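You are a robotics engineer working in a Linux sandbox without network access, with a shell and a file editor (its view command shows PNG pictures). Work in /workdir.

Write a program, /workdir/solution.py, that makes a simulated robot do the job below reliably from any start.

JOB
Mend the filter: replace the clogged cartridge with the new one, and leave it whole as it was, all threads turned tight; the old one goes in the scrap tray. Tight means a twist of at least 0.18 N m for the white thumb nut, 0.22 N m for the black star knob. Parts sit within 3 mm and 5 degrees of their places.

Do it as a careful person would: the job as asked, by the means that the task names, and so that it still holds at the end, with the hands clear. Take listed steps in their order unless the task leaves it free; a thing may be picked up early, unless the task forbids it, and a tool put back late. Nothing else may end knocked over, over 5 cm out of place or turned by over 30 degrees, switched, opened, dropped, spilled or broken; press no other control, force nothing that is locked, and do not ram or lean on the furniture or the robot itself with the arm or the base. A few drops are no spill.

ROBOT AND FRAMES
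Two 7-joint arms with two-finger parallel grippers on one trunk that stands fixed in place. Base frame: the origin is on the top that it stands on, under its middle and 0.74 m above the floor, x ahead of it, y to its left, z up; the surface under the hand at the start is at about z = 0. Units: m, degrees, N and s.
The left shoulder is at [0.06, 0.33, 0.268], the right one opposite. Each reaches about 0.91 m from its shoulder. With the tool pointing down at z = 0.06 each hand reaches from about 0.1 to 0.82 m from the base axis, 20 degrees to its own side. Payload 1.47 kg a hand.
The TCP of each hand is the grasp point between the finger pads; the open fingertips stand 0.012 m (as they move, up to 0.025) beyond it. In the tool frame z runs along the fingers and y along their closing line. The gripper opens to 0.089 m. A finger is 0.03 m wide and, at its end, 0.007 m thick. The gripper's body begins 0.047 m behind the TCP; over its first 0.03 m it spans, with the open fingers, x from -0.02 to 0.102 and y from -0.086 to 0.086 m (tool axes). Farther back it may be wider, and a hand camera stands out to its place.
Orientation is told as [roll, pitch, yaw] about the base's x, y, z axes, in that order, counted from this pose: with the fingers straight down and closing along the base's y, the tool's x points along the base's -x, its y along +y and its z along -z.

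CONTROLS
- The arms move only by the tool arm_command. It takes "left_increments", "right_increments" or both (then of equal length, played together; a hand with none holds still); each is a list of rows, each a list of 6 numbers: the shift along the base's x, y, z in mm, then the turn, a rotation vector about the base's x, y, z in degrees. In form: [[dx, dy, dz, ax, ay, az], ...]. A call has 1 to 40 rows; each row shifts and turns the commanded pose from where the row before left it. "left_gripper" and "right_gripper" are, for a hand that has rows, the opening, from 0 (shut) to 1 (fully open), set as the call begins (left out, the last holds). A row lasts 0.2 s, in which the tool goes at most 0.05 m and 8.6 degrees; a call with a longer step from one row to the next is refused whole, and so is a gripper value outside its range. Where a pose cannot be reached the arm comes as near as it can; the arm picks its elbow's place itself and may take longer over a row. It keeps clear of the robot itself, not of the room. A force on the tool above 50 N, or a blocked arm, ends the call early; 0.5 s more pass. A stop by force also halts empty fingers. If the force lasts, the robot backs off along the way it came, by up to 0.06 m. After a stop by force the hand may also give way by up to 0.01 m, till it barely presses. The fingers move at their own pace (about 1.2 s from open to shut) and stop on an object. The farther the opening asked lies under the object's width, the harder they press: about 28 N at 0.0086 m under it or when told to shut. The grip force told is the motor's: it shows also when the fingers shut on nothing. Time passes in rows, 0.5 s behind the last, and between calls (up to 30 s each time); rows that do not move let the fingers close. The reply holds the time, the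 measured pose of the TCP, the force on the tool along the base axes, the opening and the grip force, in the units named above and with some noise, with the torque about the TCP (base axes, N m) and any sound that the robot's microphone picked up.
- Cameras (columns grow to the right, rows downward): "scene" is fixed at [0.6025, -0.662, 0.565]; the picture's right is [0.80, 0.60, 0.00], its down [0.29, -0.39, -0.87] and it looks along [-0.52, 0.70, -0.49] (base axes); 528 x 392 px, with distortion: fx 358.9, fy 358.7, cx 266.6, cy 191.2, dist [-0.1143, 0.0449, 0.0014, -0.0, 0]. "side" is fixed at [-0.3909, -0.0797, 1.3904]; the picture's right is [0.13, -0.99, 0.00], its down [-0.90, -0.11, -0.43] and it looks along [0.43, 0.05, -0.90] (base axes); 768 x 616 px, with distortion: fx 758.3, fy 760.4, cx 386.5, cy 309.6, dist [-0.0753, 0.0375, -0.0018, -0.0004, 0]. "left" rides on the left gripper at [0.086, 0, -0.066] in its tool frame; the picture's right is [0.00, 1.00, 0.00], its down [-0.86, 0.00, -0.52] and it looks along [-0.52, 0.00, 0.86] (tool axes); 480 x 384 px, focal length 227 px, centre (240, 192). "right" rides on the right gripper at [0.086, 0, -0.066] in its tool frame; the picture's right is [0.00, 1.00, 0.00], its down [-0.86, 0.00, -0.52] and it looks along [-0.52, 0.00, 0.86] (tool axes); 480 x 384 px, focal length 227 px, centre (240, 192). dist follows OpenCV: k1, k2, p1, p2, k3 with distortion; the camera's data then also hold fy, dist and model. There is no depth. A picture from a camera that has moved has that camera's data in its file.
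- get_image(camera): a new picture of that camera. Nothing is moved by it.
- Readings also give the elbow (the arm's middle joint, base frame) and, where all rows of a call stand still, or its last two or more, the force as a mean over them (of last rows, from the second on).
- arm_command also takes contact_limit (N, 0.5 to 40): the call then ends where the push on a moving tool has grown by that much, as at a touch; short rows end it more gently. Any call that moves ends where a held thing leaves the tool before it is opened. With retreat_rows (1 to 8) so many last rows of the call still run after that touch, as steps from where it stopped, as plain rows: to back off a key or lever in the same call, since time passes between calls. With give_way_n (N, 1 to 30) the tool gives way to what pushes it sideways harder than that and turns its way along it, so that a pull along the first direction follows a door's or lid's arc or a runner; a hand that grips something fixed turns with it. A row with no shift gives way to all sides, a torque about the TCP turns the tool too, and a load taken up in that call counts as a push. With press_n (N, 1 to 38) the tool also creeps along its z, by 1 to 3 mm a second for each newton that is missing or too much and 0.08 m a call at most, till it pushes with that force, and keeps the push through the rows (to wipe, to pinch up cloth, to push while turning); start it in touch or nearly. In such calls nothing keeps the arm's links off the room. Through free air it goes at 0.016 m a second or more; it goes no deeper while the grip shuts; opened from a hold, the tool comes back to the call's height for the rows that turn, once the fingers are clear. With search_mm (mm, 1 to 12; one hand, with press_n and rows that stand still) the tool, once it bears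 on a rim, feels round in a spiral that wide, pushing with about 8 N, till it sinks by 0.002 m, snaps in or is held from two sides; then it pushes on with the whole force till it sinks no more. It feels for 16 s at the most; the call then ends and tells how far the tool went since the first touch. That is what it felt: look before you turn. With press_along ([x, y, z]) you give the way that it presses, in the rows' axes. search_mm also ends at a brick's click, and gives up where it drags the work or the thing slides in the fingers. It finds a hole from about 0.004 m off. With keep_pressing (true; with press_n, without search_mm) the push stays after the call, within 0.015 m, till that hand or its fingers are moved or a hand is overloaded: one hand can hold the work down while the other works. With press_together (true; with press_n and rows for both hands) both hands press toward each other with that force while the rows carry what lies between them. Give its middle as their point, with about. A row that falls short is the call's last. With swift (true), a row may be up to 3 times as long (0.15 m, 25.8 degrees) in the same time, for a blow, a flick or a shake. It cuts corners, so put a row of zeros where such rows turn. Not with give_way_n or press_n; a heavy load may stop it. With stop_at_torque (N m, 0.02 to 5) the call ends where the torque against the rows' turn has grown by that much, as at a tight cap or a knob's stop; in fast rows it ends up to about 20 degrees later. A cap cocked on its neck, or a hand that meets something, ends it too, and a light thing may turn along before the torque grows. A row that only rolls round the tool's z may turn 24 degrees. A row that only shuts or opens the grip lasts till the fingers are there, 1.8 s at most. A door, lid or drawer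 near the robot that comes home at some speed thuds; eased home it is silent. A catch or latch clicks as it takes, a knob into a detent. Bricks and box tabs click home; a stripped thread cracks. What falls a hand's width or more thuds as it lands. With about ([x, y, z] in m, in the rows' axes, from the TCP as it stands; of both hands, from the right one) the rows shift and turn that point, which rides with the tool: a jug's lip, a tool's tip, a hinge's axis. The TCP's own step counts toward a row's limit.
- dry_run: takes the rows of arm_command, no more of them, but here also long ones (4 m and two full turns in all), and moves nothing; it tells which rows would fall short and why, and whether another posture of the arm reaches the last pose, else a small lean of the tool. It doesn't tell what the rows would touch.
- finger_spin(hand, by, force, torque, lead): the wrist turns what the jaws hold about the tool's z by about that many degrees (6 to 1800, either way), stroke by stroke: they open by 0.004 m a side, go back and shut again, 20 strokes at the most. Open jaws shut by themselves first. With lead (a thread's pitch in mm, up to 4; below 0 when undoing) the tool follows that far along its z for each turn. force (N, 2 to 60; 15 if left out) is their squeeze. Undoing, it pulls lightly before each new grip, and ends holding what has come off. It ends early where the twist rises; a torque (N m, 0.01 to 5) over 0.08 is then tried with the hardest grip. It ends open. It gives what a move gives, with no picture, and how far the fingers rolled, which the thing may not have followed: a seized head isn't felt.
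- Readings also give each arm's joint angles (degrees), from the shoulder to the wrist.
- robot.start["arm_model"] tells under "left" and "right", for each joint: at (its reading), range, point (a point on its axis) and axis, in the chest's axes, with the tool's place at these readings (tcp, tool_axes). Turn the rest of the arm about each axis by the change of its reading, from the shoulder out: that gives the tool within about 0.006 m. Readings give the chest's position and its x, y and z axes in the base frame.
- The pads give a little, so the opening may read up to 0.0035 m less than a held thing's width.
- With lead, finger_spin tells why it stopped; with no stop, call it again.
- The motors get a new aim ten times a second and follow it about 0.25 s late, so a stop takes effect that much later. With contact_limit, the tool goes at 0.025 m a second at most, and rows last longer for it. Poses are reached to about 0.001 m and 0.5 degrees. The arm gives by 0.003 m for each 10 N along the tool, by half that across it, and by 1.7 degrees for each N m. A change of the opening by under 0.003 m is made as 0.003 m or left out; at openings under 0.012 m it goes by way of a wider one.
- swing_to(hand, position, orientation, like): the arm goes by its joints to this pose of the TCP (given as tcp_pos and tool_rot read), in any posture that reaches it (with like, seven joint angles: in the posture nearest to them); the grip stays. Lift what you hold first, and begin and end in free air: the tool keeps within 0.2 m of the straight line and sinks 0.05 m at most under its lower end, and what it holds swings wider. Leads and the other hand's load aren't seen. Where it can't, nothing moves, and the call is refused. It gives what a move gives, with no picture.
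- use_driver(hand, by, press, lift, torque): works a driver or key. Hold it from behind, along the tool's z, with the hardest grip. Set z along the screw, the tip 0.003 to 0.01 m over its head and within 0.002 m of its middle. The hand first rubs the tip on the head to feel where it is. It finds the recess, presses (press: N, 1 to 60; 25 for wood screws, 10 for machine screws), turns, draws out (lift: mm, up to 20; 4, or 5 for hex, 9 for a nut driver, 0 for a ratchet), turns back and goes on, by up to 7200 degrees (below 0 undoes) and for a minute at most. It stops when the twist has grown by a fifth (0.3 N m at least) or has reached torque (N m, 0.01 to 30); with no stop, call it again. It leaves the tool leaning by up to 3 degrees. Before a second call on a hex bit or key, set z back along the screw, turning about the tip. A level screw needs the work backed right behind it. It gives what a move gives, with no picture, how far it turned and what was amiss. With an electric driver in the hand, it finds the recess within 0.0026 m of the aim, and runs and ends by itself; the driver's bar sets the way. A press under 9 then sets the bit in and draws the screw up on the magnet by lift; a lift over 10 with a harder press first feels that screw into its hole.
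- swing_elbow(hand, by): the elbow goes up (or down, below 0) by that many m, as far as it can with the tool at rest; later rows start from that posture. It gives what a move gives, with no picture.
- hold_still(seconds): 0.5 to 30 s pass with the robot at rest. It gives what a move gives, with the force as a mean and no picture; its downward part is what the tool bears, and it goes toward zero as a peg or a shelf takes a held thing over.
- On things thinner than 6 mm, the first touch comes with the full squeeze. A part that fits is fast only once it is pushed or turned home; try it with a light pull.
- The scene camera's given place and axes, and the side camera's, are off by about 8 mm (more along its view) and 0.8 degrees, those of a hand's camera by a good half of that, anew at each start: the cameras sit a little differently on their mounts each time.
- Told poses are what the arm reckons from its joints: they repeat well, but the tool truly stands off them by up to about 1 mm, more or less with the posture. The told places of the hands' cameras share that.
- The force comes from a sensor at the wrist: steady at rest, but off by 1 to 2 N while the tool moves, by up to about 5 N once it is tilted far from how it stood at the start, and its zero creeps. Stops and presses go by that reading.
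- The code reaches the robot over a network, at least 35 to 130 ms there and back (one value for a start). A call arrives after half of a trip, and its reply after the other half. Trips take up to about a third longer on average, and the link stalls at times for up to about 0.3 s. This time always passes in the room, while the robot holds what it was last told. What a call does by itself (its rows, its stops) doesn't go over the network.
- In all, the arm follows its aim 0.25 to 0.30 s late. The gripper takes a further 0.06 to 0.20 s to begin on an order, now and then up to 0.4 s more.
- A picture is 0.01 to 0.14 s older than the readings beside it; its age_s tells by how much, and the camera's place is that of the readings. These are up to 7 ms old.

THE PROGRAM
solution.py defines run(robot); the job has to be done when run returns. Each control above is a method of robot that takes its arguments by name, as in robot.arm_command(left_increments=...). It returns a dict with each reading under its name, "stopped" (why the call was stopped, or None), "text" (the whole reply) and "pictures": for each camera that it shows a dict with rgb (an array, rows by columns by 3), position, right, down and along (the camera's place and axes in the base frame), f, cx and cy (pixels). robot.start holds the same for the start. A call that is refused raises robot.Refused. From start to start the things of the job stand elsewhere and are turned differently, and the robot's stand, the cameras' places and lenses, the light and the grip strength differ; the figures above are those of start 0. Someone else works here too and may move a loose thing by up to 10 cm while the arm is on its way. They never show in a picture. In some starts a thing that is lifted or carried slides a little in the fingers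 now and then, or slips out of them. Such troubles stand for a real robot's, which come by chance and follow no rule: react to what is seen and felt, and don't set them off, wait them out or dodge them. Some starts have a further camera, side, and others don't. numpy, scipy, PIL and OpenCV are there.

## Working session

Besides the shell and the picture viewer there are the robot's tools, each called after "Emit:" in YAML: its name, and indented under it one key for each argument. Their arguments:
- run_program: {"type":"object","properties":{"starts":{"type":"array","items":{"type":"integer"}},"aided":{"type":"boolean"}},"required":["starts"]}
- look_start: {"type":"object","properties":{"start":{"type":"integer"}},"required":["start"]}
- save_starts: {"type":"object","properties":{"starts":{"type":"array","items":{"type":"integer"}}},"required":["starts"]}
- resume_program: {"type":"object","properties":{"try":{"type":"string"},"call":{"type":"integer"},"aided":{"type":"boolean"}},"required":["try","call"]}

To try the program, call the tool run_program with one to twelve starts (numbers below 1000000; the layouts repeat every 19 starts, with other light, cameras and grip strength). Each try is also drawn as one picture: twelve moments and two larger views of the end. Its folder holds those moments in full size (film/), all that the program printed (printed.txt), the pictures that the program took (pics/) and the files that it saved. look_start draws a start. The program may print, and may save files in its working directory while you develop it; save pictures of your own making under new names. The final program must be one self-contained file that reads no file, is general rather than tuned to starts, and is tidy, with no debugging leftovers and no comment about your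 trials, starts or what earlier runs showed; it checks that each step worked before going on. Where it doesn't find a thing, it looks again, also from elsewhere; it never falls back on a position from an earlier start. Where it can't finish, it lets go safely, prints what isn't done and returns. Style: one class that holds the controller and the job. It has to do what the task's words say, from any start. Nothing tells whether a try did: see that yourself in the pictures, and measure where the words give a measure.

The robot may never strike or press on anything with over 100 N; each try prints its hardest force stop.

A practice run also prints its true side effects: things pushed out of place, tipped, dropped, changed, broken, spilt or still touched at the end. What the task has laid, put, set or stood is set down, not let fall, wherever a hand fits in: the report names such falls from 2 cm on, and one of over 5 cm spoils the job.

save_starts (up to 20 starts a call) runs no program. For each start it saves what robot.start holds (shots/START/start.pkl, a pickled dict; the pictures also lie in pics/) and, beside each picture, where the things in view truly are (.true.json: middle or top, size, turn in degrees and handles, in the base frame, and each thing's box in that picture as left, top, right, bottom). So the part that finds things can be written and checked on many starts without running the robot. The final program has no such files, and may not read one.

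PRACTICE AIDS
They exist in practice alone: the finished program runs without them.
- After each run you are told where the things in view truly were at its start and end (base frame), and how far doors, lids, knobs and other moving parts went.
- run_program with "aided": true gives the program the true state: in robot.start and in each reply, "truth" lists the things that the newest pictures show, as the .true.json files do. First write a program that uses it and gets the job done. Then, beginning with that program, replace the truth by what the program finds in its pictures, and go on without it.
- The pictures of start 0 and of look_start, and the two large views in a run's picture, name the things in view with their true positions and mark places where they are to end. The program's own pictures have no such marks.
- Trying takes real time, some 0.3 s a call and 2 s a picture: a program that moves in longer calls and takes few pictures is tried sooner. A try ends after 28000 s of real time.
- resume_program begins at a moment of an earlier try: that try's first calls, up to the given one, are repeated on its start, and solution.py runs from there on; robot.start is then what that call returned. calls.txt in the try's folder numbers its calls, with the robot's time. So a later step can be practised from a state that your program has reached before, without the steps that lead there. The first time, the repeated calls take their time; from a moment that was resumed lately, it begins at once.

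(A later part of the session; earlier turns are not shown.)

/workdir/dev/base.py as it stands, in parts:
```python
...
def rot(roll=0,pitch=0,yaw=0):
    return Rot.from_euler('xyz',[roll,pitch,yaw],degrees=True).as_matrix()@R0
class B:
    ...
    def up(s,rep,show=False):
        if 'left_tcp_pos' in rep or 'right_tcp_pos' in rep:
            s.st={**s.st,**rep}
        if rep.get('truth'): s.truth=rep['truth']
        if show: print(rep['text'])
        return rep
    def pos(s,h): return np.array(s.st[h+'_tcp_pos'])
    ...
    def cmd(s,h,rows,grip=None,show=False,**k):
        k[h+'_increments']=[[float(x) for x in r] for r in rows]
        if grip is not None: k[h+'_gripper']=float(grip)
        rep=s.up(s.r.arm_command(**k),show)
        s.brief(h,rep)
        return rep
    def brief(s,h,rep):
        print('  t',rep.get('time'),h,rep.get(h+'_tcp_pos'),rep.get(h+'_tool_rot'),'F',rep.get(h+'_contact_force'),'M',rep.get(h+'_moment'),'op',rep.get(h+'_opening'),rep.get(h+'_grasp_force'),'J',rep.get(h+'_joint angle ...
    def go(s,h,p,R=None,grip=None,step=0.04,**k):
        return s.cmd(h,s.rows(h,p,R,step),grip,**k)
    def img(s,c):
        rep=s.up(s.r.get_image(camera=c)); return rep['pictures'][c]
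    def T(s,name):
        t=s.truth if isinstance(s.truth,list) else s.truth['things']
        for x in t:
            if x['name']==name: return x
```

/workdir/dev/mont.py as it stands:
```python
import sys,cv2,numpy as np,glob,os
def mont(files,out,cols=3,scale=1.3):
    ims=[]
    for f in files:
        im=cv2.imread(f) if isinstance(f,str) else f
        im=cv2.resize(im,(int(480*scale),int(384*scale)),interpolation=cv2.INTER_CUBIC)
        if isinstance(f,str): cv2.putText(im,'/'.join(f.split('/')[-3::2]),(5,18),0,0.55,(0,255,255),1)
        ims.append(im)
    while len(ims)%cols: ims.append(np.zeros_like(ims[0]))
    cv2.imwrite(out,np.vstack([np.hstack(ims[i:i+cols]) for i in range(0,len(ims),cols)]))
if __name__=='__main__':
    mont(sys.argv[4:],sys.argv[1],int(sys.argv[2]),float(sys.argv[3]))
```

Emit:
run_program:
  starts: [2]
  aided: true

```text
start 2: the program crashed; ended at 74 s after 11 calls; force stops 0; side effects: none; picture: runs/003_start2/film.png
truly, at the start (base frame, m): cartridge middle [0.238, -0.319, 0.03], turned 156.0 degrees; clear filter bell middle [0.22, -0.03, 0.091], turned -90.0 degrees; white thumb nut middle [0.22, -0.03, 0.104], turned -90.0 degrees; black star knob middle [0.22, -0.03, 0.161], turned -90.0 degrees; clogged cartridge middle [0.22, -0.03, 0.064], turned -90.0 degrees; filter scrap top [0.24, 0.305, 0.004], turned -90.0 degrees; leaflet middle [0.47, -0.115, 0.133], turned -94.0 degrees; scrap tray middle [0.24, 0.305, 0.015], turned -90.0 degrees
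truly, at the end (base frame, m): cartridge middle [0.238, -0.319, 0.03], turned 156.0 degrees; clear filter bell middle [0.22, -0.03, 0.091], turned -90.0 degrees; white thumb nut middle [0.22, -0.03, 0.104], turned -90.0 degrees; black star knob middle [0.22, -0.03, 0.163], turned -90.0 degrees; clogged cartridge middle [0.22, -0.03, 0.064], turned -90.0 degrees; filter scrap top [0.24, 0.305, 0.004], turned -90.0 degrees; leaflet middle [0.47, -0.115, 0.133], turned -94.0 degrees; scrap tray middle [0.24, 0.305, 0.015], turned -90.0 degrees
  t 1.9 left [0.3001, 0.3299, 0.3796] [-0.1, -0.1, 0.0] F [0.0, 0.1, 0.0] M [-0.02, 0.0, 0.0] op 0.0888 0.2 J [54.3, -55.1, -26.6, 127.0, -22.2, 103.8, -147.3] stop None
  t 4.1 right [0.2199, -0.0305, 0.2993] [-0.2, 0.0, 0.0] F [0.0, 0.0, 0.2] M [0.01, -0.01, 0.0] op 0.058 0.0 J [74.3, -27.6, -9.9, 130.9, -4.8, 76.6, -113.4] stop None
  t 5.4 right [0.2206, -0.0297, 0.2004] [0.1, 0.0, -0.1] F [0.1, -0.4, 0.1] M [0.04, -0.01, 0.01] op 0.058 0.1 J [75.4, -24.2, -12.7, 144.6, -5.9, 59.1, -113.0] stop None
  t 7.0 right [0.2201, -0.03, 0.1805] [0.1, 0.0, 0.0] F [0.0, -0.2, 0.3] M [0.03, 0.0, 0.0] op 0.058 0.0 J [75.3, -22.7, -12.9, 146.9, -5.9, 55.3, -113.2] stop None
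  t 9.3 right [0.22, -0.0302, 0.1804] [0.1, 0.0, 0.0] F [0.1, -0.3, 0.4] M [0.03, -0.01, 0.0] op 0.0384 27.4 J [75.3, -22.7, -12.9, 146.9, -5.9, 55.4, -113.2] stop None
  t 10.5 right [0.22, -0.0302, 0.1804] [0.1, 0.0, 0.0] F [0.0, -0.1, 0.4] M [0.01, 0.01, -0.01] op 0.0384 27.3 J [75.3, -22.7, -12.9, 146.9, -5.9, 55.4, -113.2] stop None
time: 74.2
left_tcp_pos: [0.3, 0.33, 0.3795]
left_tool_rot: [0.0, -0.1, 0.0]
left_contact_force: [-0.1, 0.1, 0.1]
left_mean force: [-0.07, 0.09, 0.08]
left_moment: [-0.01, -0.01, -0.01]
left_opening: 0.0888
left_grasp_force: 0.1
left_joint angles: [54.3, -55.0, -26.6, 127.0, -22.2, 103.8, -147.3]
left_elbow: [-0.045, 0.5171, 0.4751]
right_tcp_pos: [0.2203, -0.03, 0.1836]
right_tool_rot: [-0.2, 0.2, 0.5]
right_contact_force: [0.1, 0.0, -0.1]
right_mean force: [0.15, 0.15, -0.07]
right_moment: [0.0, 0.03, 0.0]
right_opening: 0.0568
right_grasp_force: 0.1
right_joint angles: [99.2, -27.0, -35.1, 145.7, -17.8, 58.5, -103.8]
right_elbow: [0.1049, -0.419, 0.5491]
chest position: [-0.0001, 0.0001, 0.268]
chest axes: [[1.0, 0.0, 0.0], [0.0, 1.0, 0.0], [0.0, 0.0, 1.0]]
fingers rolled: -720.0
strokes: 6
{'name': 'black star knob', 'centre': [0.22, -0.03, 0.163], 'size': [0.038, 0.038, 0.028], 'yaw': -90.0, 'tilt': 0, 'foot_top_z': [0.149, 0.177]}
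Traceback (most recent call last):
  File "solution.py", line 52, in run
    if r['right_opening']<0.037: break
       ~^^^^^^^^^^^^^^^^^
KeyError: 'right_opening'
```

```bash
cd /workdir; cat > dev/e2.py <<'EOF'
def run(robot):
    b=B(robot)
    h='right'
    for i in range(8):
        r=b.up(robot.finger_spin(hand=h,by=-360,lead=-1.25,force=25))
        b.brief(h,r); print({k:v for k,v in r.items() if not k.startswith(('left','right','chest','text','truth'))})
        b.img(h)
        print(b.T('black star knob'))
        if r['right_opening']<0.040: print(r['text']); break
    b.go(h,b.pos(h)+[0,0,0.03],contact_limit=8); b.img(h); print(b.T('black star knob'))
EOF
cat dev/base.py dev/e2.py > solution.py
```

```text
(no output)
```

Emit:
resume_program:
  try: "003_start2"
  call: 10
  aided: true

```text
start 2: the program ran to its end; ended at 240 s after 12 calls; force stops 0; side effects: filter knob is still touched; picture: runs/004_start2/film.png
truly, at the start (base frame, m): cartridge middle [0.238, -0.319, 0.03], turned 156.0 degrees; clear filter bell middle [0.22, -0.03, 0.091], turned -90.0 degrees; white thumb nut middle [0.22, -0.03, 0.104], turned -90.0 degrees; black star knob middle [0.22, -0.03, 0.161], turned -90.0 degrees; clogged cartridge middle [0.22, -0.03, 0.064], turned -90.0 degrees; filter scrap top [0.24, 0.305, 0.004], turned -90.0 degrees; leaflet middle [0.47, -0.115, 0.133], turned -94.0 degrees; scrap tray middle [0.24, 0.305, 0.015], turned -90.0 degrees
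truly, at the end (base frame, m): cartridge middle [0.238, -0.319, 0.03], turned 156.0 degrees; clear filter bell middle [0.22, -0.03, 0.091], turned -90.0 degrees; white thumb nut middle [0.22, -0.03, 0.104], turned -90.0 degrees; black star knob middle [0.22, -0.03, 0.203], turned -178.0 degrees; clogged cartridge middle [0.22, -0.03, 0.064], turned -90.0 degrees; filter scrap top [0.24, 0.305, 0.004], turned -90.0 degrees; leaflet middle [0.47, -0.115, 0.133], turned -94.0 degrees; scrap tray middle [0.24, 0.305, 0.015], turned -90.0 degrees
8, 0.038, 0.028], 'yaw': -89.0, 'tilt': 0, 'foot_top_z': [0.151, 0.179]}
  t 181.5 right [0.2195, -0.0303, 0.1867] [-0.2, -0.5, 1.5] F [0.0, -0.2, 0.1] M [0.04, -0.01, 0.0] op 0.0568 0.0 J [100.7, -28.0, -35.9, 145.6, -19.4, 59.2, -103.1] stop None
{'stopped': None, 'time': 181.5, 'fingers rolled': -360.0, 'strokes': 4, 'pictures': {}}
{'name': 'black star knob', 'centre': [0.22, -0.03, 0.166], 'size': [0.038, 0.038, 0.028], 'yaw': -89.0, 'tilt': 0, 'foot_top_z': [0.152, 0.18]}
  t 217.2 right [0.2194, -0.0302, 0.1877] [0.4, -0.3, 1.7] F [0.5, -0.3, 0.1] M [0.04, 0.07, 0.01] op 0.0568 0.0 J [100.3, -28.6, -35.7, 146.0, -19.2, 58.8, -103.6] stop None
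{'stopped': None, 'time': 217.2, 'fingers rolled': -360.0, 'strokes': 4, 'pictures': {}}
{'name': 'black star knob', 'centre': [0.22, -0.03, 0.167], 'size': [0.038, 0.038, 0.028], 'yaw': -88.0, 'tilt': 0, 'foot_top_z': [0.153, 0.181]}
  t 237.6 right [0.2195, -0.0294, 0.193] [-0.2, -0.6, 91.6] F [0.3, -0.5, 0.0] M [0.06, 0.04, 0.01] op 0.0384 28.1 J [132.0, -50.9, -59.1, 142.6, -43.9, 74.4, -172.3] stop it has come off its thread and is still held
{'stopped': 'it has come off its thread and is still held', 'time': 237.6, 'fingers rolled': -270.0, 'strokes': 3, 'pictures': {}}
{'name': 'black star knob', 'centre': [0.22, -0.03, 0.172], 'size': [0.038, 0.038, 0.028], 'yaw': -178.0, 'tilt': 1, 'foot_top_z': [0.158, 0.187]}
time: 237.6
left_tcp_pos: [0.3, 0.33, 0.3795]
left_tool_rot: [0.0, -0.1, 0.0]
left_contact_force: [0.1, 0.2, -0.2]
left_moment: [-0.05, 0.02, 0.0]
left_opening: 0.0888
left_grasp_force: 0.1
left_joint angles: [54.3, -55.0, -26.6, 127.0, -22.2, 103.8, -147.4]
left_elbow: [-0.0451, 0.5172, 0.475]
right_tcp_pos: [0.2195, -0.0294, 0.193]
right_tool_rot: [-0.2, -0.6, 91.6]
right_contact_force: [0.3, -0.5, 0.0]
right_moment: [0.06, 0.04, 0.01]
right_opening: 0.0384
right_grasp_force: 28.1
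right_joint angles: [132.0, -50.9, -59.1, 142.6, -43.9, 74.4, -172.3]
right_elbow: [0.234, -0.4558, 0.474]
chest position: [-0.0001, 0.0001, 0.268]
chest axes: [[1.0, 0.0, 0.0], [0.0, 1.0, 0.0], [0.0, 0.0, 1.0]]
fingers rolled: -270.0
strokes: 3
stopped: it has come off its thread and is still held
  t 239.5 right [0.2195, -0.0297, 0.2229] [-0.2, -0.6, 91.6] F [0.0, -0.1, -0.3] M [0.01, 0.0, 0.0] op 0.0384 27.4 J [134.4, -54.4, -56.4, 139.0, -43.5, 81.3, -170.8] stop None
{'name': 'black star knob', 'centre': [0.22, -0.03, 0.203], 'size': [0.038, 0.038, 0.028], 'yaw': -178.0, 'tilt': 1, 'foot_top_z': [0.188, 0.217]}
```

```bash
cd /workdir; cut -c1-100 runs/004_start2/calls.txt | tail -4; cat > dev/e2.py <<'EOF'
def run(robot):
    b=B(robot)
    h='right'
    c=np.array([0.22,-0.03])
    b.go(h,[*c,0.23],rot()); b.img(h)
    b.go(h,[0.27,-0.20,0.23],rot())
    b.go(h,[0.27,-0.20,0.05],rot()); b.img(h)
    b.go(h,[0.27,-0.20,0.02],rot(),contact_limit=3); b.img(h); print(b.T('black star knob'))
    b.cmd(h,[[0]*6],grip=0.65)
    b.go(h,[0.27,-0.20,0.08],rot()); b.img(h); print(b.T('black star knob'))
    b.go(h,[0.27,-0.20,0.22],rot()); b.img(h)
    b.go(h,[*c,0.22],rot()); b.img(h)
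    b.go(h,[*c,0.175],rot()); b.img(h)
    b.go(h,[*c,0.150],rot(),contact_limit=5); b.img(h)
    b.cmd(h,[[0]*6],grip=0.1); b.img(h)
    b.go(h,[*c,0.17],rot(),contact_limit=15); b.img(h); print(b.T('clear filter bell'))
    b.go(h,[*c,0.29],rot(),contact_limit=15); b.img(h); print(b.T('clear filter bell'))
    b.up(robot.hold_still(seconds=1),show=True)
    b.img('scene')
    b.go(h,[0.22,0.13,0.29],rot()); b.img(h)
    b.go(h,[0.22,0.13,0.13],rot()); b.img(h)
    b.go(h,[0.22,0.13,0.10],rot(),contact_limit=3); b.img(h); print(b.T('clear filter bell'))
    b.cmd(h,[[0]*6],grip=0.65)
    b.go(h,[0.22,0.13,0.22],rot()); b.img(h)
    b.go(h,[*c,0.22],rot()); b.img(h)
    b.go(h,[*c,0.17],rot()); b.img(h)
    b.go(h,[0.22,-0.13,0.17],rot(0,0,0)); b.img(h)
    b.go(h,[0.22,-0.09,0.13],rot(0,-20,70)); b.img(h)
    b.img('scene');b.img('side')
EOF
cat dev/base.py dev/e2.py > solution.py
```

```text
19 237.6 s finger_spin
20 237.7 s get_image
21 239.5 s arm_command
22 239.6 s get_image
```

Emit:
resume_program:
  try: "004_start2"
  call: 22
  aided: true

```text
start 2: the program ran to its end; ended at 282 s after 45 calls; force stops 2, the hardest at 53 N; side effects: none; picture: runs/005_start2/film.png
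truly, at the start (base frame, m): cartridge middle [0.238, -0.319, 0.03], turned 156.0 degrees; clear filter bell middle [0.22, -0.03, 0.091], turned -90.0 degrees; white thumb nut middle [0.22, -0.03, 0.104], turned -90.0 degrees; black star knob middle [0.22, -0.03, 0.161], turned -90.0 degrees; clogged cartridge middle [0.22, -0.03, 0.064], turned -90.0 degrees; filter scrap top [0.24, 0.305, 0.004], turned -90.0 degrees; leaflet middle [0.47, -0.115, 0.133], turned -94.0 degrees; scrap tray middle [0.24, 0.305, 0.015], turned -90.0 degrees
truly, at the end (base frame, m): cartridge middle [0.238, -0.319, 0.03], turned 156.0 degrees; clear filter bell middle [0.221, 0.13, 0.057], turned -90.0 degrees; white thumb nut middle [0.22, -0.03, 0.104], turned -90.0 degrees; black star knob middle [0.27, -0.199, 0.014], turned 90.0 degrees; clogged cartridge middle [0.22, -0.03, 0.064], turned -90.0 degrees; filter scrap top [0.24, 0.305, 0.004], turned -90.0 degrees; leaflet middle [0.47, -0.115, 0.133], turned -94.0 degrees; scrap tray middle [0.24, 0.305, 0.015], turned -90.0 degrees
, -0.2, -1.1]
right_mean force: [0.47, -0.2, -1.09]
right_moment: [0.03, 0.06, 0.0]
right_opening: 0.032
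right_grasp_force: 27.7
right_joint angles: [116.6, -39.1, -41.4, 131.2, -25.0, 81.0, -93.4]
right_elbow: [0.1602, -0.4528, 0.5199]
chest position: [-0.0001, 0.0001, 0.268]
chest axes: [[1.0, 0.0, 0.0], [0.0, 1.0, 0.0], [0.0, 0.0, 1.0]]
  t 269.1 right [0.22, 0.1311, 0.29] [0.1, 0.0, -0.1] F [0.1, -0.1, -0.8] M [0.02, 0.02, 0.0] op 0.032 27.3 J [131.9, 3.6, -62.8, 104.7, 3.4, 73.6, -111.7] stop None
  t 271.0 right [0.2204, 0.1294, 0.1297] [0.1, 0.1, -0.1] F [0.3, -0.5, -0.9] M [0.07, 0.05, 0.0] op 0.032 27.8 J [124.1, 17.8, -56.1, 121.0, 19.4, 50.5, -123.2] stop None
  t 272.7 right [0.22, 0.1301, 0.1183] [0.0, 0.0, 0.0] F [0.2, -0.4, 0.3] M [0.09, 0.05, 0.01] op 0.032 27.5 J [123.8, 19.7, -55.7, 121.4, 21.6, 49.3, -124.7] stop stopped in row 1 (right hand): the force on the tool changed by as much as was asked; the commanded pose now lies on the row's line, as far along as the tool got
{'name': 'clear filter bell', 'centre': [0.221, 0.13, 0.057], 'size': [0.086, 0.086, 0.113], 'yaw': -90.0, 'tilt': 0, 'foot_top_z': [0.0, 0.113]}
  t 274.3 right [0.22, 0.13, 0.1182] [0.0, 0.0, 0.0] F [0.4, -0.1, 0.2] M [0.01, 0.06, 0.0] op 0.0572 0.1 J [123.9, 19.7, -55.7, 121.4, 21.6, 49.2, -124.7] stop None
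  t 275.5 right [0.2199, 0.1293, 0.2207] [-0.1, 0.0, 0.0] F [0.2, 0.2, 0.2] M [-0.02, 0.05, -0.01] op 0.0572 0.1 J [128.3, 7.1, -59.8, 113.8, 6.8, 62.9, -114.4] stop None
  t 277.1 right [0.2199, -0.0296, 0.2192] [0.1, 0.0, 0.0] F [-0.2, -0.1, 0.2] M [0.02, 0.0, -0.01] op 0.0572 0.0 J [115.5, -37.1, -46.1, 140.9, -27.8, 69.1, -93.5] stop None
  t 278.2 right [0.2203, -0.0301, 0.1703] [-0.4, 0.0, 0.0] F [0.4, -0.3, 0.2] M [0.05, 0.06, 0.01] op 0.0572 0.1 J [115.7, -32.9, -50.5, 146.2, -29.0, 60.0, -94.2] stop None
  t 279.5 right [0.2198, -0.0564, 0.1688] [0.1, 0.1, 0.2] F [-1.8, 4.5, -1.2] M [0.09, 0.06, 0.07] op 0.058 2.2 J [110.7, -38.9, -48.0, 150.4, -31.8, 61.9, -94.1] stop stopped in row 3 (right hand): the force on the tool passed its limit at 50 N (the readings are from after the stop); the commanded pose is now the measured one
  t 281.6 right [0.2251, -0.0629, 0.1582] [4.7, -11.2, 34.8] F [-0.1, -0.8, -0.4] M [0.1, 0.01, 0.01] op 0.0716 1.6 J [107.4, -52.0, -49.8, 160.6, -49.5, 55.7, -120.0] stop stopped in row 7 (right hand): the force on the tool passed its limit at 53 N (the readings are from after the stop); the commanded pose is now the measured one
```

```bash
cd /workdir; grep -E "^  t|^\{" runs/005_start2/printed.txt | cut -c1-230 | head -32; ls runs/005_start2/pics; python3 dev/mont.py v/a.png 4 1.0 $(ls runs/005_start2/pics/*right.png | tail -20)
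```

```text
  t 242.7 right [0.2194, -0.03, 0.2303] [0.0, -0.2, 0.4] F [0.1, -0.1, -0.2] M [0.02, 0.01, 0.01] op 0.0384 28.4 J [116.2, -38.2, -45.5, 139.6, -27.9, 71.4, -93.3] stop None
  t 244.4 right [0.2694, -0.2003, 0.229] [-0.1, -0.1, -0.2] F [0.2, 0.0, -0.1] M [0.01, 0.05, 0.01] op 0.0384 27.9 J [91.7, -68.3, -41.7, 151.5, -38.2, 90.4, -106.6] stop None
  t 246.1 right [0.2701, -0.1999, 0.0505] [0.0, 0.3, -0.2] F [0.3, -0.1, 0.2] M [0.01, 0.05, 0.02] op 0.0384 27.8 J [92.7, -57.8, -76.0, 167.1, -68.5, 61.8, -101.5] stop None
  t 247.8 right [0.2704, -0.1991, 0.0348] [0.0, 0.3, -0.1] F [-0.1, -0.3, 0.9] M [0.03, 0.02, 0.02] op 0.0384 28.1 J [95.2, -55.2, -80.9, 167.0, -72.2, 58.2, -100.0] stop stopped in row 1 (right hand): the force on the tool change
{'name': 'black star knob', 'centre': [0.27, -0.199, 0.014], 'size': [0.038, 0.038, 0.028], 'yaw': 90.0, 'tilt': 0, 'foot_top_z': [0.0, 0.028]}
  t 249.2 right [0.2704, -0.1991, 0.0348] [0.1, 0.3, -0.1] F [0.1, -0.1, 0.0] M [0.01, 0.01, 0.0] op 0.0576 0.2 J [95.2, -55.2, -80.9, 167.0, -72.2, 58.2, -100.0] stop None
  t 250.2 right [0.27, -0.2003, 0.0803] [0.0, -0.3, 0.3] F [0.3, -0.2, -0.2] M [0.03, 0.04, 0.01] op 0.0576 0.1 J [88.9, -60.7, -66.9, 167.0, -61.4, 66.4, -104.4] stop None
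{'name': 'black star knob', 'centre': [0.27, -0.199, 0.014], 'size': [0.038, 0.038, 0.028], 'yaw': 90.0, 'tilt': 0, 'foot_top_z': [0.0, 0.028]}
  t 251.8 right [0.2698, -0.2002, 0.2194] [-0.1, 0.0, 0.1] F [0.2, 0.1, 0.2] M [0.0, 0.04, 0.01] op 0.0576 0.0 J [90.8, -67.9, -42.6, 152.8, -38.9, 88.8, -107.3] stop None
  t 253.7 right [0.2202, -0.0299, 0.2201] [-0.2, 0.1, 0.1] F [0.4, -0.2, 0.2] M [0.03, 0.06, 0.01] op 0.0576 0.0 J [116.6, -37.6, -46.9, 140.5, -28.3, 69.9, -93.1] stop None
  t 254.9 right [0.2203, -0.0304, 0.1749] [0.2, 0.0, -0.4] F [0.4, -0.3, 0.3] M [0.04, 0.06, 0.0] op 0.0576 0.1 J [116.3, -34.5, -50.8, 146.1, -30.0, 60.9, -93.0] stop None
  t 256.7 right [0.2191, -0.0298, 0.1495] [0.1, 0.1, 0.2] F [0.1, -0.1, -0.1] M [0.02, 0.02, 0.01] op 0.0576 0.1 J [118.2, -32.2, -54.5, 148.3, -31.4, 56.1, -93.1] stop None
  t 258.4 right [0.2197, -0.0292, 0.1523] [0.0, 0.0, 0.2] F [-0.1, -0.7, 4.9] M [-0.09, 0.08, 0.01] op 0.032 28.0 J [118.1, -32.4, -54.2, 147.9, -31.3, 56.6, -93.1] stop None
  t 259.9 right [0.2194, -0.0309, 0.1674] [0.1, 0.1, 0.2] F [0.2, -0.2, -1.1] M [0.02, 0.03, 0.0] op 0.032 27.3 J [116.9, -34.3, -51.9, 146.8, -30.8, 59.8, -93.1] stop None
{'name': 'clear filter bell', 'centre': [0.22, -0.031, 0.106], 'size': [0.086, 0.086, 0.113], 'yaw': -90.0, 'tilt': 0, 'foot_top_z': [0.049, 0.162]}
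  t 265.5 right [0.2199, -0.0299, 0.2901] [0.1, 0.0, -0.3] F [0.5, -0.2, -1.0] M [0.02, 0.07, 0.0] op 0.032 27.7 J [116.6, -39.1, -41.4, 131.2, -25.0, 81.0, -93.4] stop None
{'name': 'clear filter bell', 'centre': [0.221, -0.03, 0.228], 'size': [0.086, 0.086, 0.113], 'yaw': -90.0, 'tilt': 0, 'foot_top_z': [0.172, 0.285]}
  t 269.1 right [0.22, 0.1311, 0.29] [0.1, 0.0, -0.1] F [0.1, -0.1, -0.8] M [0.02, 0.02, 0.0] op 0.032 27.3 J [131.9, 3.6, -62.8, 104.7, 3.4, 73.6, -111.7] stop None
  t 271.0 right [0.2204, 0.1294, 0.1297] [0.1, 0.1, -0.1] F [0.3, -0.5, -0.9] M [0.07, 0.05, 0.0] op 0.032 27.8 J [124.1, 17.8, -56.1, 121.0, 19.4, 50.5, -123.2] stop None
  t 272.7 right [0.22, 0.1301, 0.1183] [0.0, 0.0, 0.0] F [0.2, -0.4, 0.3] M [0.09, 0.05, 0.01] op 0.032 27.5 J [123.8, 19.7, -55.7, 121.4, 21.6, 49.3, -124.7] stop stopped in row 1 (right hand): the force on the tool changed by as
{'name': 'clear filter bell', 'centre': [0.221, 0.13, 0.057], 'size': [0.086, 0.086, 0.113], 'yaw': -90.0, 'tilt': 0, 'foot_top_z': [0.0, 0.113]}
  t 274.3 right [0.22, 0.13, 0.1182] [0.0, 0.0, 0.0] F [0.4, -0.1, 0.2] M [0.01, 0.06, 0.0] op 0.0572 0.1 J [123.9, 19.7, -55.7, 121.4, 21.6, 49.2, -124.7] stop None
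  t 275.5 right [0.2199, 0.1293, 0.2207] [-0.1, 0.0, 0.0] F [0.2, 0.2, 0.2] M [-0.02, 0.05, -0.01] op 0.0572 0.1 J [128.3, 7.1, -59.8, 113.8, 6.8, 62.9, -114.4] stop None
  t 277.1 right [0.2199, -0.0296, 0.2192] [0.1, 0.0, 0.0] F [-0.2, -0.1, 0.2] M [0.02, 0.0, -0.01] op 0.0572 0.0 J [115.5, -37.1, -46.1, 140.9, -27.8, 69.1, -93.5] stop None
  t 278.2 right [0.2203, -0.0301, 0.1703] [-0.4, 0.0, 0.0] F [0.4, -0.3, 0.2] M [0.05, 0.06, 0.01] op 0.0572 0.1 J [115.7, -32.9, -50.5, 146.2, -29.0, 60.0, -94.2] stop None
  t 279.5 right [0.2198, -0.0564, 0.1688] [0.1, 0.1, 0.2] F [-1.8, 4.5, -1.2] M [0.09, 0.06, 0.07] op 0.058 2.2 J [110.7, -38.9, -48.0, 150.4, -31.8, 61.9, -94.1] stop stopped in row 3 (right hand): the force on the tool passed it
  t 281.6 right [0.2251, -0.0629, 0.1582] [4.7, -11.2, 34.8] F [-0.1, -0.8, -0.4] M [0.1, 0.01, 0.01] op 0.0716 1.6 J [107.4, -52.0, -49.8, 160.6, -49.5, 55.7, -120.0] stop stopped in row 7 (right hand): the force on the tool pass
033_right.json
033_right.png
035_right.json
035_right.png
038_right.json
038_right.png
040_right.json
040_right.png
044_right.json
044_right.png
046_right.json
046_right.png
048_right.json
048_right.png
050_right.json
050_right.png
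052_right.json
052_right.png
054_right.json
054_right.png
056_right.json
056_right.png
059_right.json
059_right.png
061_scene.json
061_scene.png
063_right.json
063_right.png
065_right.json
065_right.png
067_right.json
067_right.png
070_right.json
070_right.png
072_right.json
072_right.png
074_right.json
074_right.png
076_right.json
076_right.png
078_right.json
078_right.png
080_scene.json
080_scene.png
081_side.json
081_side.png
```

View /workdir/v/a.png

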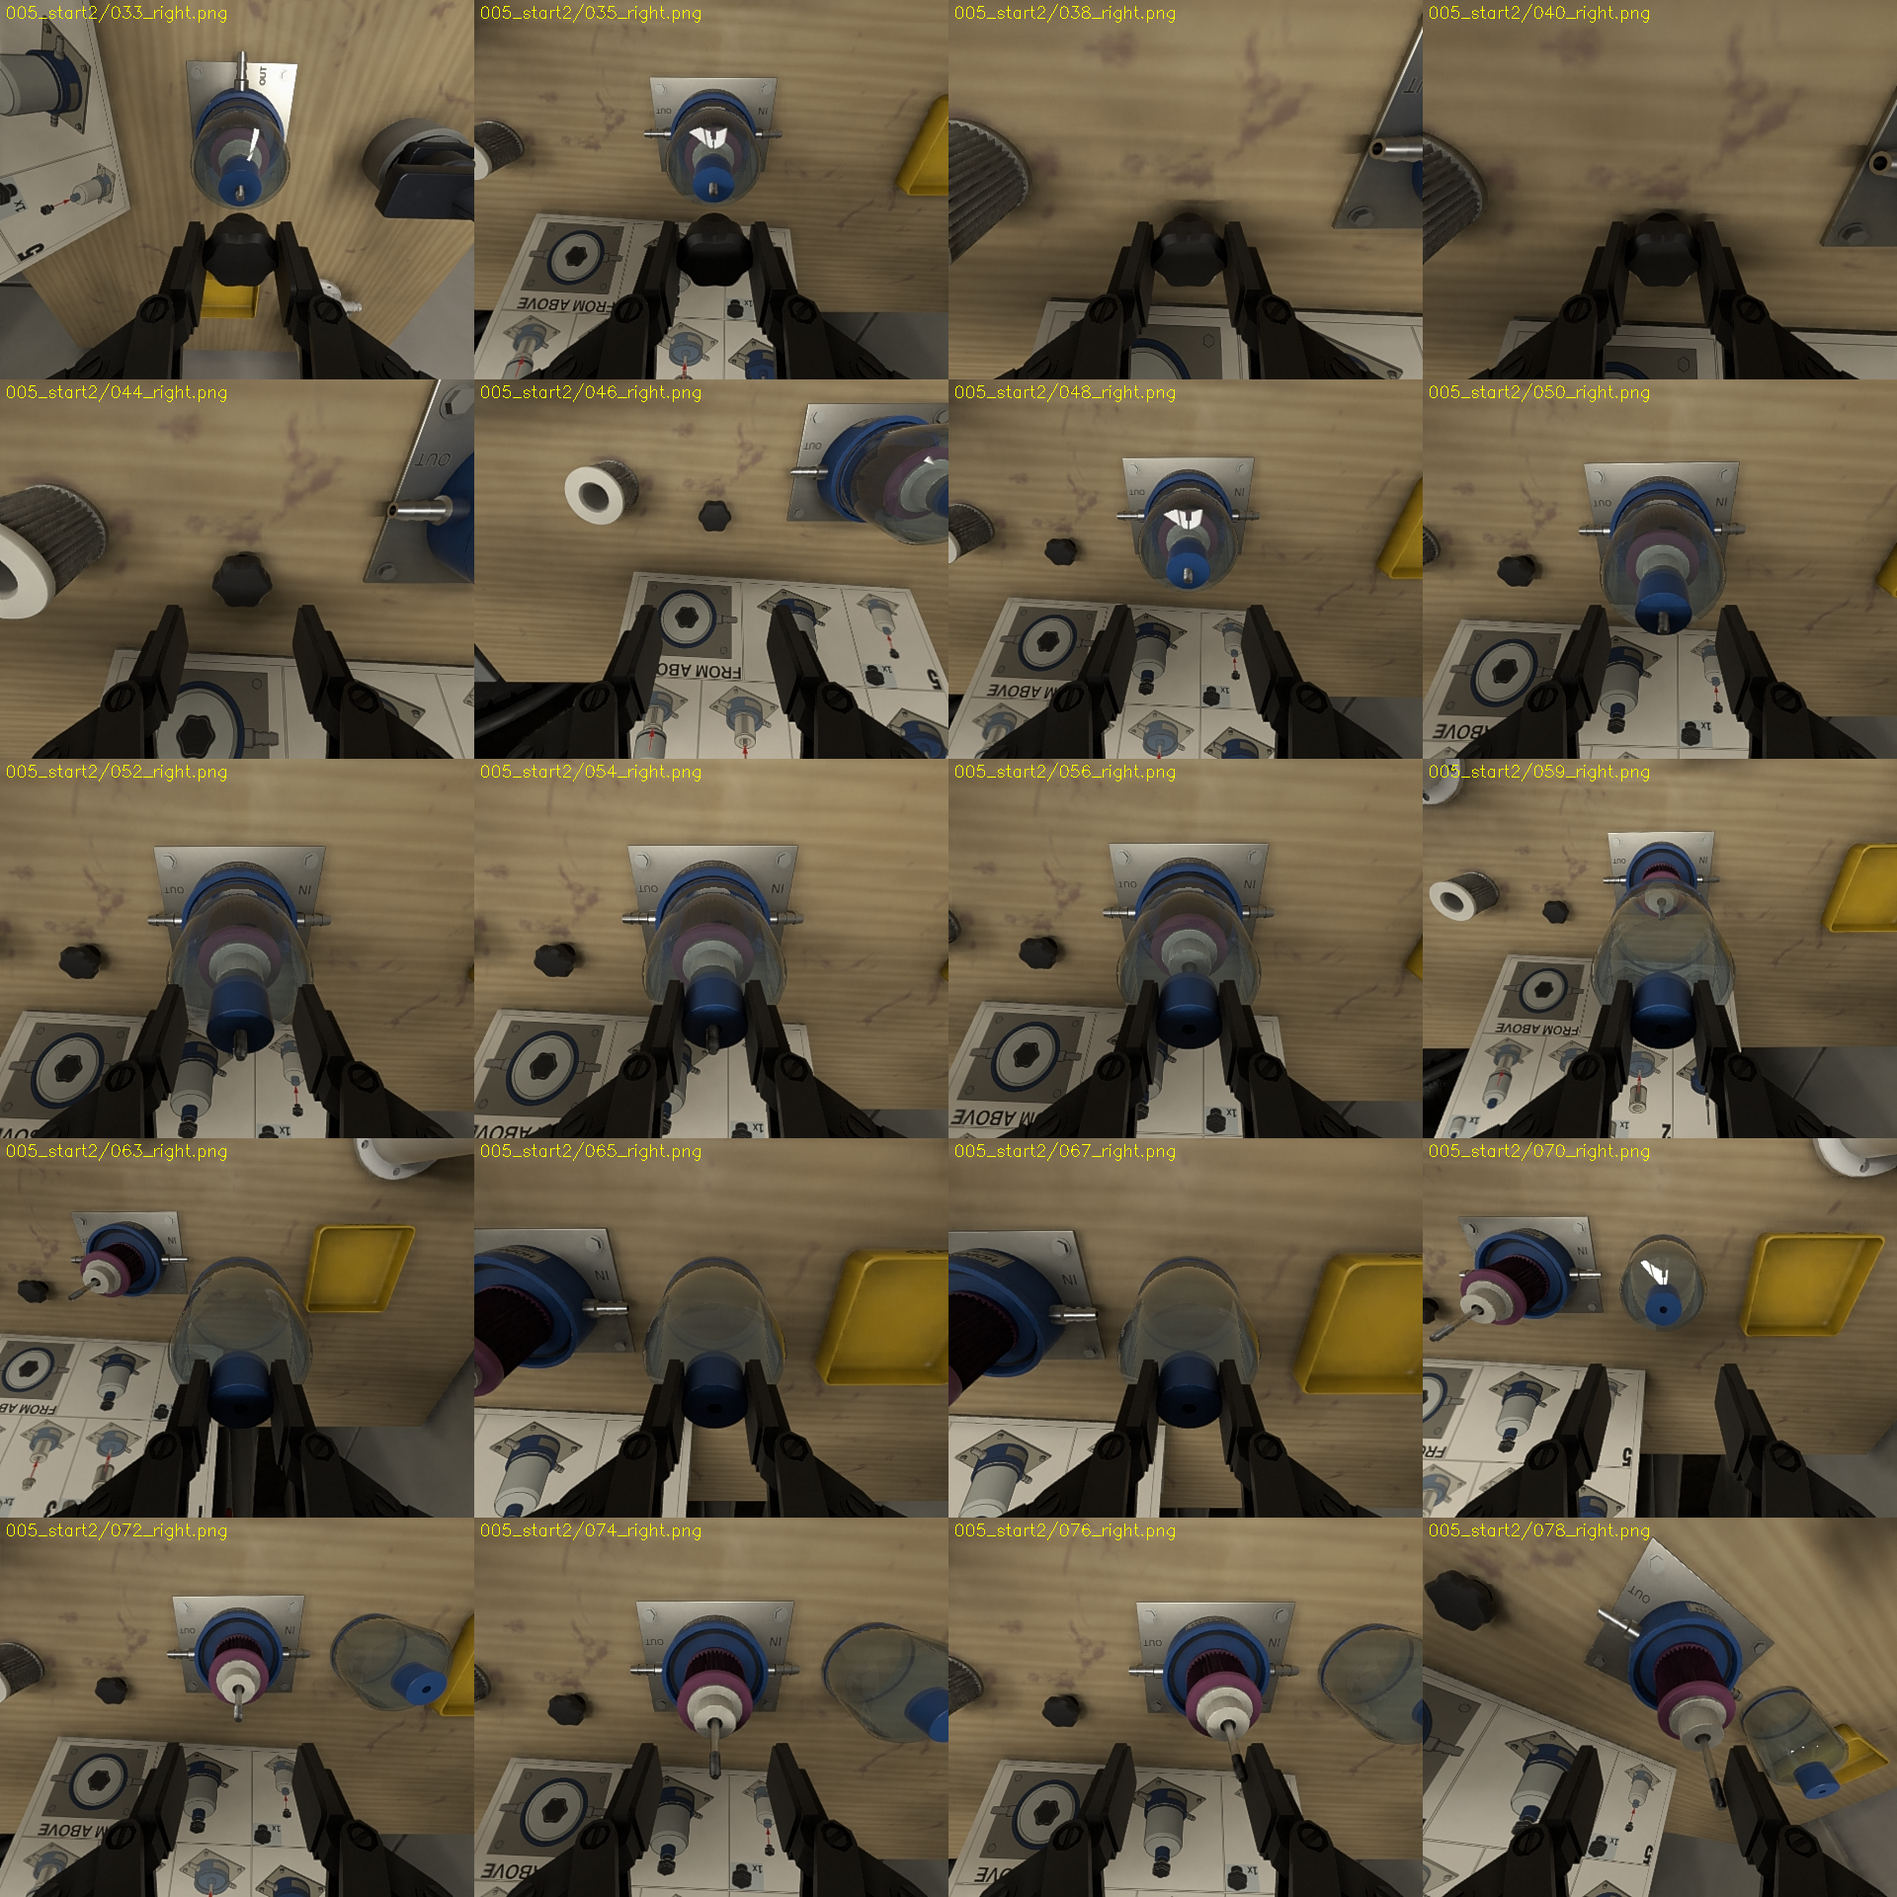

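```bash
cd /workdir; cut -c1-100 runs/005_start2/calls.txt | tail -12; cat > dev/e2.py <<'EOF'
def run(robot):
    b=B(robot)
    h='right'
    c=np.array([0.22,-0.03])
    b.go(h,[*c,0.126],rot(),contact_limit=5); b.img(h)
    b.cmd(h,[[0]*6],grip=0.1); b.img(h)
    for i in range(4):
        r=b.up(robot.finger_spin(hand=h,by=-1080,lead=-1.25,force=25,torque=0.5))
        b.brief(h,r); print({k:v for k,v in r.items() if not k.startswith(('left','right','chest','text','truth'))})
        b.img(h)
        print(b.T('white thumb nut'))
        if r['stopped']: break
    b.go(h,b.pos(h)+[0,0,0.07],contact_limit=8); b.img(h); print(b.T('white thumb nut'))
EOF
cat dev/base.py dev/e2.py > solution.py
```

```text
56 275.5 s arm_command
57 275.6 s get_image
58 277.1 s arm_command
59 277.2 s get_image
60 278.2 s arm_command
61 278.4 s get_image
62 279.5 s arm_command
63 279.6 s get_image
64 281.6 s arm_command
65 281.7 s get_image
66 281.9 s get_image
67 282.0 s get_image
```

Emit:
resume_program:
  try: "005_start2"
  call: 61
  aided: true

```text
start 2: the program ran to its end; ended at 475 s after 12 calls; force stops 0; side effects: filter nut is still touched; picture: runs/006_start2/film.png
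truly, at the start (base frame, m): cartridge middle [0.238, -0.319, 0.03], turned 156.0 degrees; clear filter bell middle [0.22, -0.03, 0.091], turned -90.0 degrees; white thumb nut middle [0.22, -0.03, 0.104], turned -90.0 degrees; black star knob middle [0.22, -0.03, 0.161], turned -90.0 degrees; clogged cartridge middle [0.22, -0.03, 0.064], turned -90.0 degrees; filter scrap top [0.24, 0.305, 0.004], turned -90.0 degrees; leaflet middle [0.47, -0.115, 0.133], turned -94.0 degrees; scrap tray middle [0.24, 0.305, 0.015], turned -90.0 degrees
truly, at the end (base frame, m): cartridge middle [0.238, -0.319, 0.03], turned 156.0 degrees; clear filter bell middle [0.221, 0.13, 0.057], turned -90.0 degrees; white thumb nut middle [0.22, -0.03, 0.185], turned -12.0 degrees; black star knob middle [0.27, -0.199, 0.014], turned 90.0 degrees; clogged cartridge middle [0.22, -0.03, 0.064], turned -90.0 degrees; filter scrap top [0.24, 0.305, 0.004], turned -90.0 degrees; leaflet middle [0.47, -0.115, 0.133], turned -94.0 degrees; scrap tray middle [0.24, 0.305, 0.015], turned -90.0 degrees
  t 280.8 right [0.2203, -0.0298, 0.1251] [0.1, 0.0, 0.0] F [0.3, 0.0, 0.1] M [0.01, 0.04, 0.0] op 0.0572 0.1 J [118.3, -27.9, -56.8, 150.3, -30.7, 50.0, -94.3] stop None
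  t 282.6 right [0.2203, -0.0303, 0.1252] [0.0, 0.0, 0.0] F [0.5, -2.7, 0.3] M [-0.03, 0.1, 0.0] op 0.0279 28.3 J [118.3, -27.9, -56.8, 150.3, -30.7, 50.1, -94.3] stop None
  t 346.6 right [0.2196, -0.0301, 0.1278] [0.1, -0.2, 80.0] F [0.0, 0.2, 0.0] M [-0.03, 0.0, 0.01] op 0.042 0.0 J [115.7, -27.2, -54.2, 150.5, -28.8, 49.7, -175.8] stop None
{'stopped': None, 'time': 346.6, 'fingers rolled': -800.0, 'strokes': 5, 'pictures': {}}
{'name': 'white thumb nut', 'centre': [0.22, -0.03, 0.106], 'size': [0.04, 0.04, 0.02], 'yaw': -11.0, 'tilt': 0, 'foot_top_z': [0.096, 0.116]}
  t 410.2 right [0.2198, -0.0301, 0.1301] [0.1, 0.1, 79.9] F [0.0, 0.2, 0.1] M [-0.04, 0.01, 0.01] op 0.042 0.1 J [115.7, -27.2, -54.0, 150.1, -28.4, 50.6, -175.8] stop None
{'stopped': None, 'time': 410.2, 'fingers rolled': -720.0, 'strokes': 5, 'pictures': {}}
{'name': 'white thumb nut', 'centre': [0.22, -0.03, 0.108], 'size': [0.04, 0.04, 0.02], 'yaw': -12.0, 'tilt': 0, 'foot_top_z': [0.098, 0.118]}
  t 470.8 right [0.2191, -0.0301, 0.1373] [-0.5, 0.0, 79.7] F [0.4, 0.1, -0.2] M [-0.02, 0.08, 0.01] op 0.0279 27.9 J [119.0, -30.8, -56.1, 149.4, -32.6, 53.6, -172.0] stop it has come off its thread and is still held
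{'stopped': 'it has come off its thread and is still held', 'time': 470.8, 'fingers rolled': -720.0, 'strokes': 5, 'pictures': {}}
{'name': 'white thumb nut', 'centre': [0.22, -0.03, 0.114], 'size': [0.04, 0.04, 0.02], 'yaw': -12.0, 'tilt': 0, 'foot_top_z': [0.104, 0.124]}
  t 474.4 right [0.2195, -0.0302, 0.2077] [-0.5, 0.0, 79.7] F [0.5, 0.3, -0.1] M [-0.04, 0.07, 0.01] op 0.0279 27.6 J [120.8, -40.3, -50.6, 142.1, -32.8, 69.6, -169.2] stop None
{'name': 'white thumb nut', 'centre': [0.22, -0.03, 0.185], 'size': [0.04, 0.04, 0.02], 'yaw': -12.0, 'tilt': 0, 'foot_top_z': [0.175, 0.195]}
```

```bash
cd /workdir; cut -c1-260 runs/006_start2/printed.txt; tail -3 runs/006_start2/calls.txt
```

```text
  t 280.8 right [0.2203, -0.0298, 0.1251] [0.1, 0.0, 0.0] F [0.3, 0.0, 0.1] M [0.01, 0.04, 0.0] op 0.0572 0.1 J [118.3, -27.9, -56.8, 150.3, -30.7, 50.0, -94.3] stop None
  t 282.6 right [0.2203, -0.0303, 0.1252] [0.0, 0.0, 0.0] F [0.5, -2.7, 0.3] M [-0.03, 0.1, 0.0] op 0.0279 28.3 J [118.3, -27.9, -56.8, 150.3, -30.7, 50.1, -94.3] stop None
  t 346.6 right [0.2196, -0.0301, 0.1278] [0.1, -0.2, 80.0] F [0.0, 0.2, 0.0] M [-0.03, 0.0, 0.01] op 0.042 0.0 J [115.7, -27.2, -54.2, 150.5, -28.8, 49.7, -175.8] stop None
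{'stopped': None, 'time': 346.6, 'fingers rolled': -800.0, 'strokes': 5, 'pictures': {}}
{'name': 'white thumb nut', 'centre': [0.22, -0.03, 0.106], 'size': [0.04, 0.04, 0.02], 'yaw': -11.0, 'tilt': 0, 'foot_top_z': [0.096, 0.116]}
  t 410.2 right [0.2198, -0.0301, 0.1301] [0.1, 0.1, 79.9] F [0.0, 0.2, 0.1] M [-0.04, 0.01, 0.01] op 0.042 0.1 J [115.7, -27.2, -54.0, 150.1, -28.4, 50.6, -175.8] stop None
{'stopped': None, 'time': 410.2, 'fingers rolled': -720.0, 'strokes': 5, 'pictures': {}}
{'name': 'white thumb nut', 'centre': [0.22, -0.03, 0.108], 'size': [0.04, 0.04, 0.02], 'yaw': -12.0, 'tilt': 0, 'foot_top_z': [0.098, 0.118]}
  t 470.8 right [0.2191, -0.0301, 0.1373] [-0.5, 0.0, 79.7] F [0.4, 0.1, -0.2] M [-0.02, 0.08, 0.01] op 0.0279 27.9 J [119.0, -30.8, -56.1, 149.4, -32.6, 53.6, -172.0] stop it has come off its thread and is still held
{'stopped': 'it has come off its thread and is still held', 'time': 470.8, 'fingers rolled': -720.0, 'strokes': 5, 'pictures': {}}
{'name': 'white thumb nut', 'centre': [0.22, -0.03, 0.114], 'size': [0.04, 0.04, 0.02], 'yaw': -12.0, 'tilt': 0, 'foot_top_z': [0.104, 0.124]}
  t 474.4 right [0.2195, -0.0302, 0.2077] [-0.5, 0.0, 79.7] F [0.5, 0.3, -0.1] M [-0.04, 0.07, 0.01] op 0.0279 27.6 J [120.8, -40.3, -50.6, 142.1, -32.8, 69.6, -169.2] stop None
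{'name': 'white thumb nut', 'centre': [0.22, -0.03, 0.185], 'size': [0.04, 0.04, 0.02], 'yaw': -12.0, 'tilt': 0, 'foot_top_z': [0.175, 0.195]}
71 470.9 s get_image
72 474.4 s arm_command
73 474.5 s get_image
```

```bash
cd /workdir; cat > dev/e2.py <<'EOF'
def run(robot):
    b=B(robot)
    h='right'
    c=np.array([0.22,-0.03])
    b.go(h,[*c,0.21],rot()); b.img(h)
    n=np.array([0.13,-0.15])
    b.go(h,[*n,0.21],rot())
    b.go(h,[*n,0.05],rot(0,0,0)); b.img(h)
    b.go(h,[*n,0.02],rot(0,0,0),contact_limit=3); b.img(h); print(b.T('white thumb nut'))
    b.cmd(h,[[0]*6],grip=0.65)
    b.go(h,[*n,0.08],rot()); b.img(h); print(b.T('white thumb nut'))
    b.go(h,[*n,0.22],rot()); b.img(h)
    b.go(h,[*c,0.22],rot(),grip=0.9); b.img(h)
    b.go(h,[*c,0.14],rot()); b.img(h)
    b.go(h,[*c,0.09],rot(),contact_limit=4); b.img(h)
EOF
cat dev/base.py dev/e2.py > solution.py
```

```text
(no output)
```

Emit:
resume_program:
  try: "006_start2"
  call: 73
  aided: true

```text
start 2: the program ran to its end; ended at 492 s after 18 calls; force stops 0; side effects: none; picture: runs/007_start2/film.png
truly, at the start (base frame, m): cartridge middle [0.238, -0.319, 0.03], turned 156.0 degrees; clear filter bell middle [0.22, -0.03, 0.091], turned -90.0 degrees; white thumb nut middle [0.22, -0.03, 0.104], turned -90.0 degrees; black star knob middle [0.22, -0.03, 0.161], turned -90.0 degrees; clogged cartridge middle [0.22, -0.03, 0.064], turned -90.0 degrees; filter scrap top [0.24, 0.305, 0.004], turned -90.0 degrees; leaflet middle [0.47, -0.115, 0.133], turned -94.0 degrees; scrap tray middle [0.24, 0.305, 0.015], turned -90.0 degrees
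truly, at the end (base frame, m): cartridge middle [0.238, -0.319, 0.03], turned 156.0 degrees; clear filter bell middle [0.221, 0.13, 0.057], turned -90.0 degrees; white thumb nut middle [0.13, -0.149, 0.01], turned -92.0 degrees; black star knob middle [0.27, -0.199, 0.014], turned 90.0 degrees; clogged cartridge middle [0.22, -0.03, 0.064], turned -90.0 degrees; filter scrap top [0.24, 0.305, 0.004], turned -90.0 degrees; leaflet middle [0.47, -0.115, 0.133], turned -94.0 degrees; scrap tray middle [0.24, 0.305, 0.015], turned -90.0 degrees
  t 477.2 right [0.2192, -0.0296, 0.2087] [-0.2, 0.0, 0.1] F [0.5, 0.1, 0.0] M [-0.02, 0.08, 0.01] op 0.0279 27.9 J [104.3, -30.9, -37.8, 142.8, -20.6, 64.2, -100.1] stop None
  t 478.7 right [0.1299, -0.151, 0.2098] [0.1, -0.2, 0.2] F [0.5, 0.1, 0.0] M [-0.02, 0.1, 0.0] op 0.0279 28.2 J [95.6, -66.6, -20.5, 163.3, -19.0, 82.3, -90.5] stop None
  t 480.3 right [0.1297, -0.1499, 0.0504] [-0.1, 0.1, -0.3] F [0.4, 0.2, 0.0] M [-0.03, 0.08, 0.02] op 0.0279 27.8 J [94.3, -46.2, -43.5, 181.1, -44.1, 45.4, -84.5] stop None
  t 482.7 right [0.1306, -0.1492, 0.0327] [-0.1, 0.1, 0.2] F [0.6, 0.4, 0.7] M [-0.03, 0.08, 0.01] op 0.0279 27.8 J [111.8, -54.8, -70.1, 178.5, -68.9, 55.4, -70.2] stop stopped in row 1 (right hand): the force on the tool changed by as much as was asked; the commanded pose now lies on the row's line, as far along as the tool got
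{'name': 'white thumb nut', 'centre': [0.131, -0.149, 0.01], 'size': [0.04, 0.04, 0.02], 'yaw': -92.0, 'tilt': 0, 'foot_top_z': [0.0, 0.02]}
  t 484.2 right [0.1305, -0.1492, 0.0326] [-0.1, 0.1, 0.2] F [0.6, 0.3, 0.1] M [-0.04, 0.09, 0.01] op 0.058 0.1 J [111.8, -54.8, -70.1, 178.5, -68.9, 55.4, -70.2] stop None
  t 485.3 right [0.13, -0.1498, 0.0795] [0.3, 0.0, -0.3] F [0.4, 0.2, -0.1] M [-0.03, 0.08, 0.01] op 0.058 0.1 J [107.8, -68.2, -55.6, 177.7, -55.0, 69.2, -73.9] stop None
{'name': 'white thumb nut', 'centre': [0.13, -0.149, 0.01], 'size': [0.04, 0.04, 0.02], 'yaw': -92.0, 'tilt': 0, 'foot_top_z': [0.0, 0.02]}
  t 486.9 right [0.1294, -0.1513, 0.2204] [0.2, -0.2, 0.1] F [0.3, 0.3, 0.1] M [-0.04, 0.05, 0.01] op 0.058 0.0 J [116.4, -75.6, -31.7, 160.1, -30.8, 92.5, -74.0] stop None
  t 488.5 right [0.221, -0.0291, 0.2201] [-0.7, 0.1, 0.1] F [0.4, 0.2, 0.3] M [-0.02, 0.06, 0.02] op 0.08 0.0 J [131.8, -49.4, -56.1, 138.5, -39.9, 78.7, -82.5] stop None
  t 489.9 right [0.2189, -0.0305, 0.1394] [-0.1, 0.0, 0.1] F [0.5, -0.1, -0.1] M [0.0, 0.08, 0.02] op 0.08 0.0 J [133.3, -47.0, -67.1, 147.2, -48.0, 65.3, -80.1] stop None
  t 492.1 right [0.2191, -0.03, 0.1122] [0.2, -0.1, 0.1] F [-0.3, -0.6, 1.0] M [0.03, 0.04, 0.02] op 0.08 0.1 J [135.0, -44.6, -72.3, 149.1, -50.7, 59.8, -79.5] stop stopped in row 2 (right hand): the force on the tool changed by as much as was asked; the commanded pose now lies on the row's line, as far along as the tool got
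```

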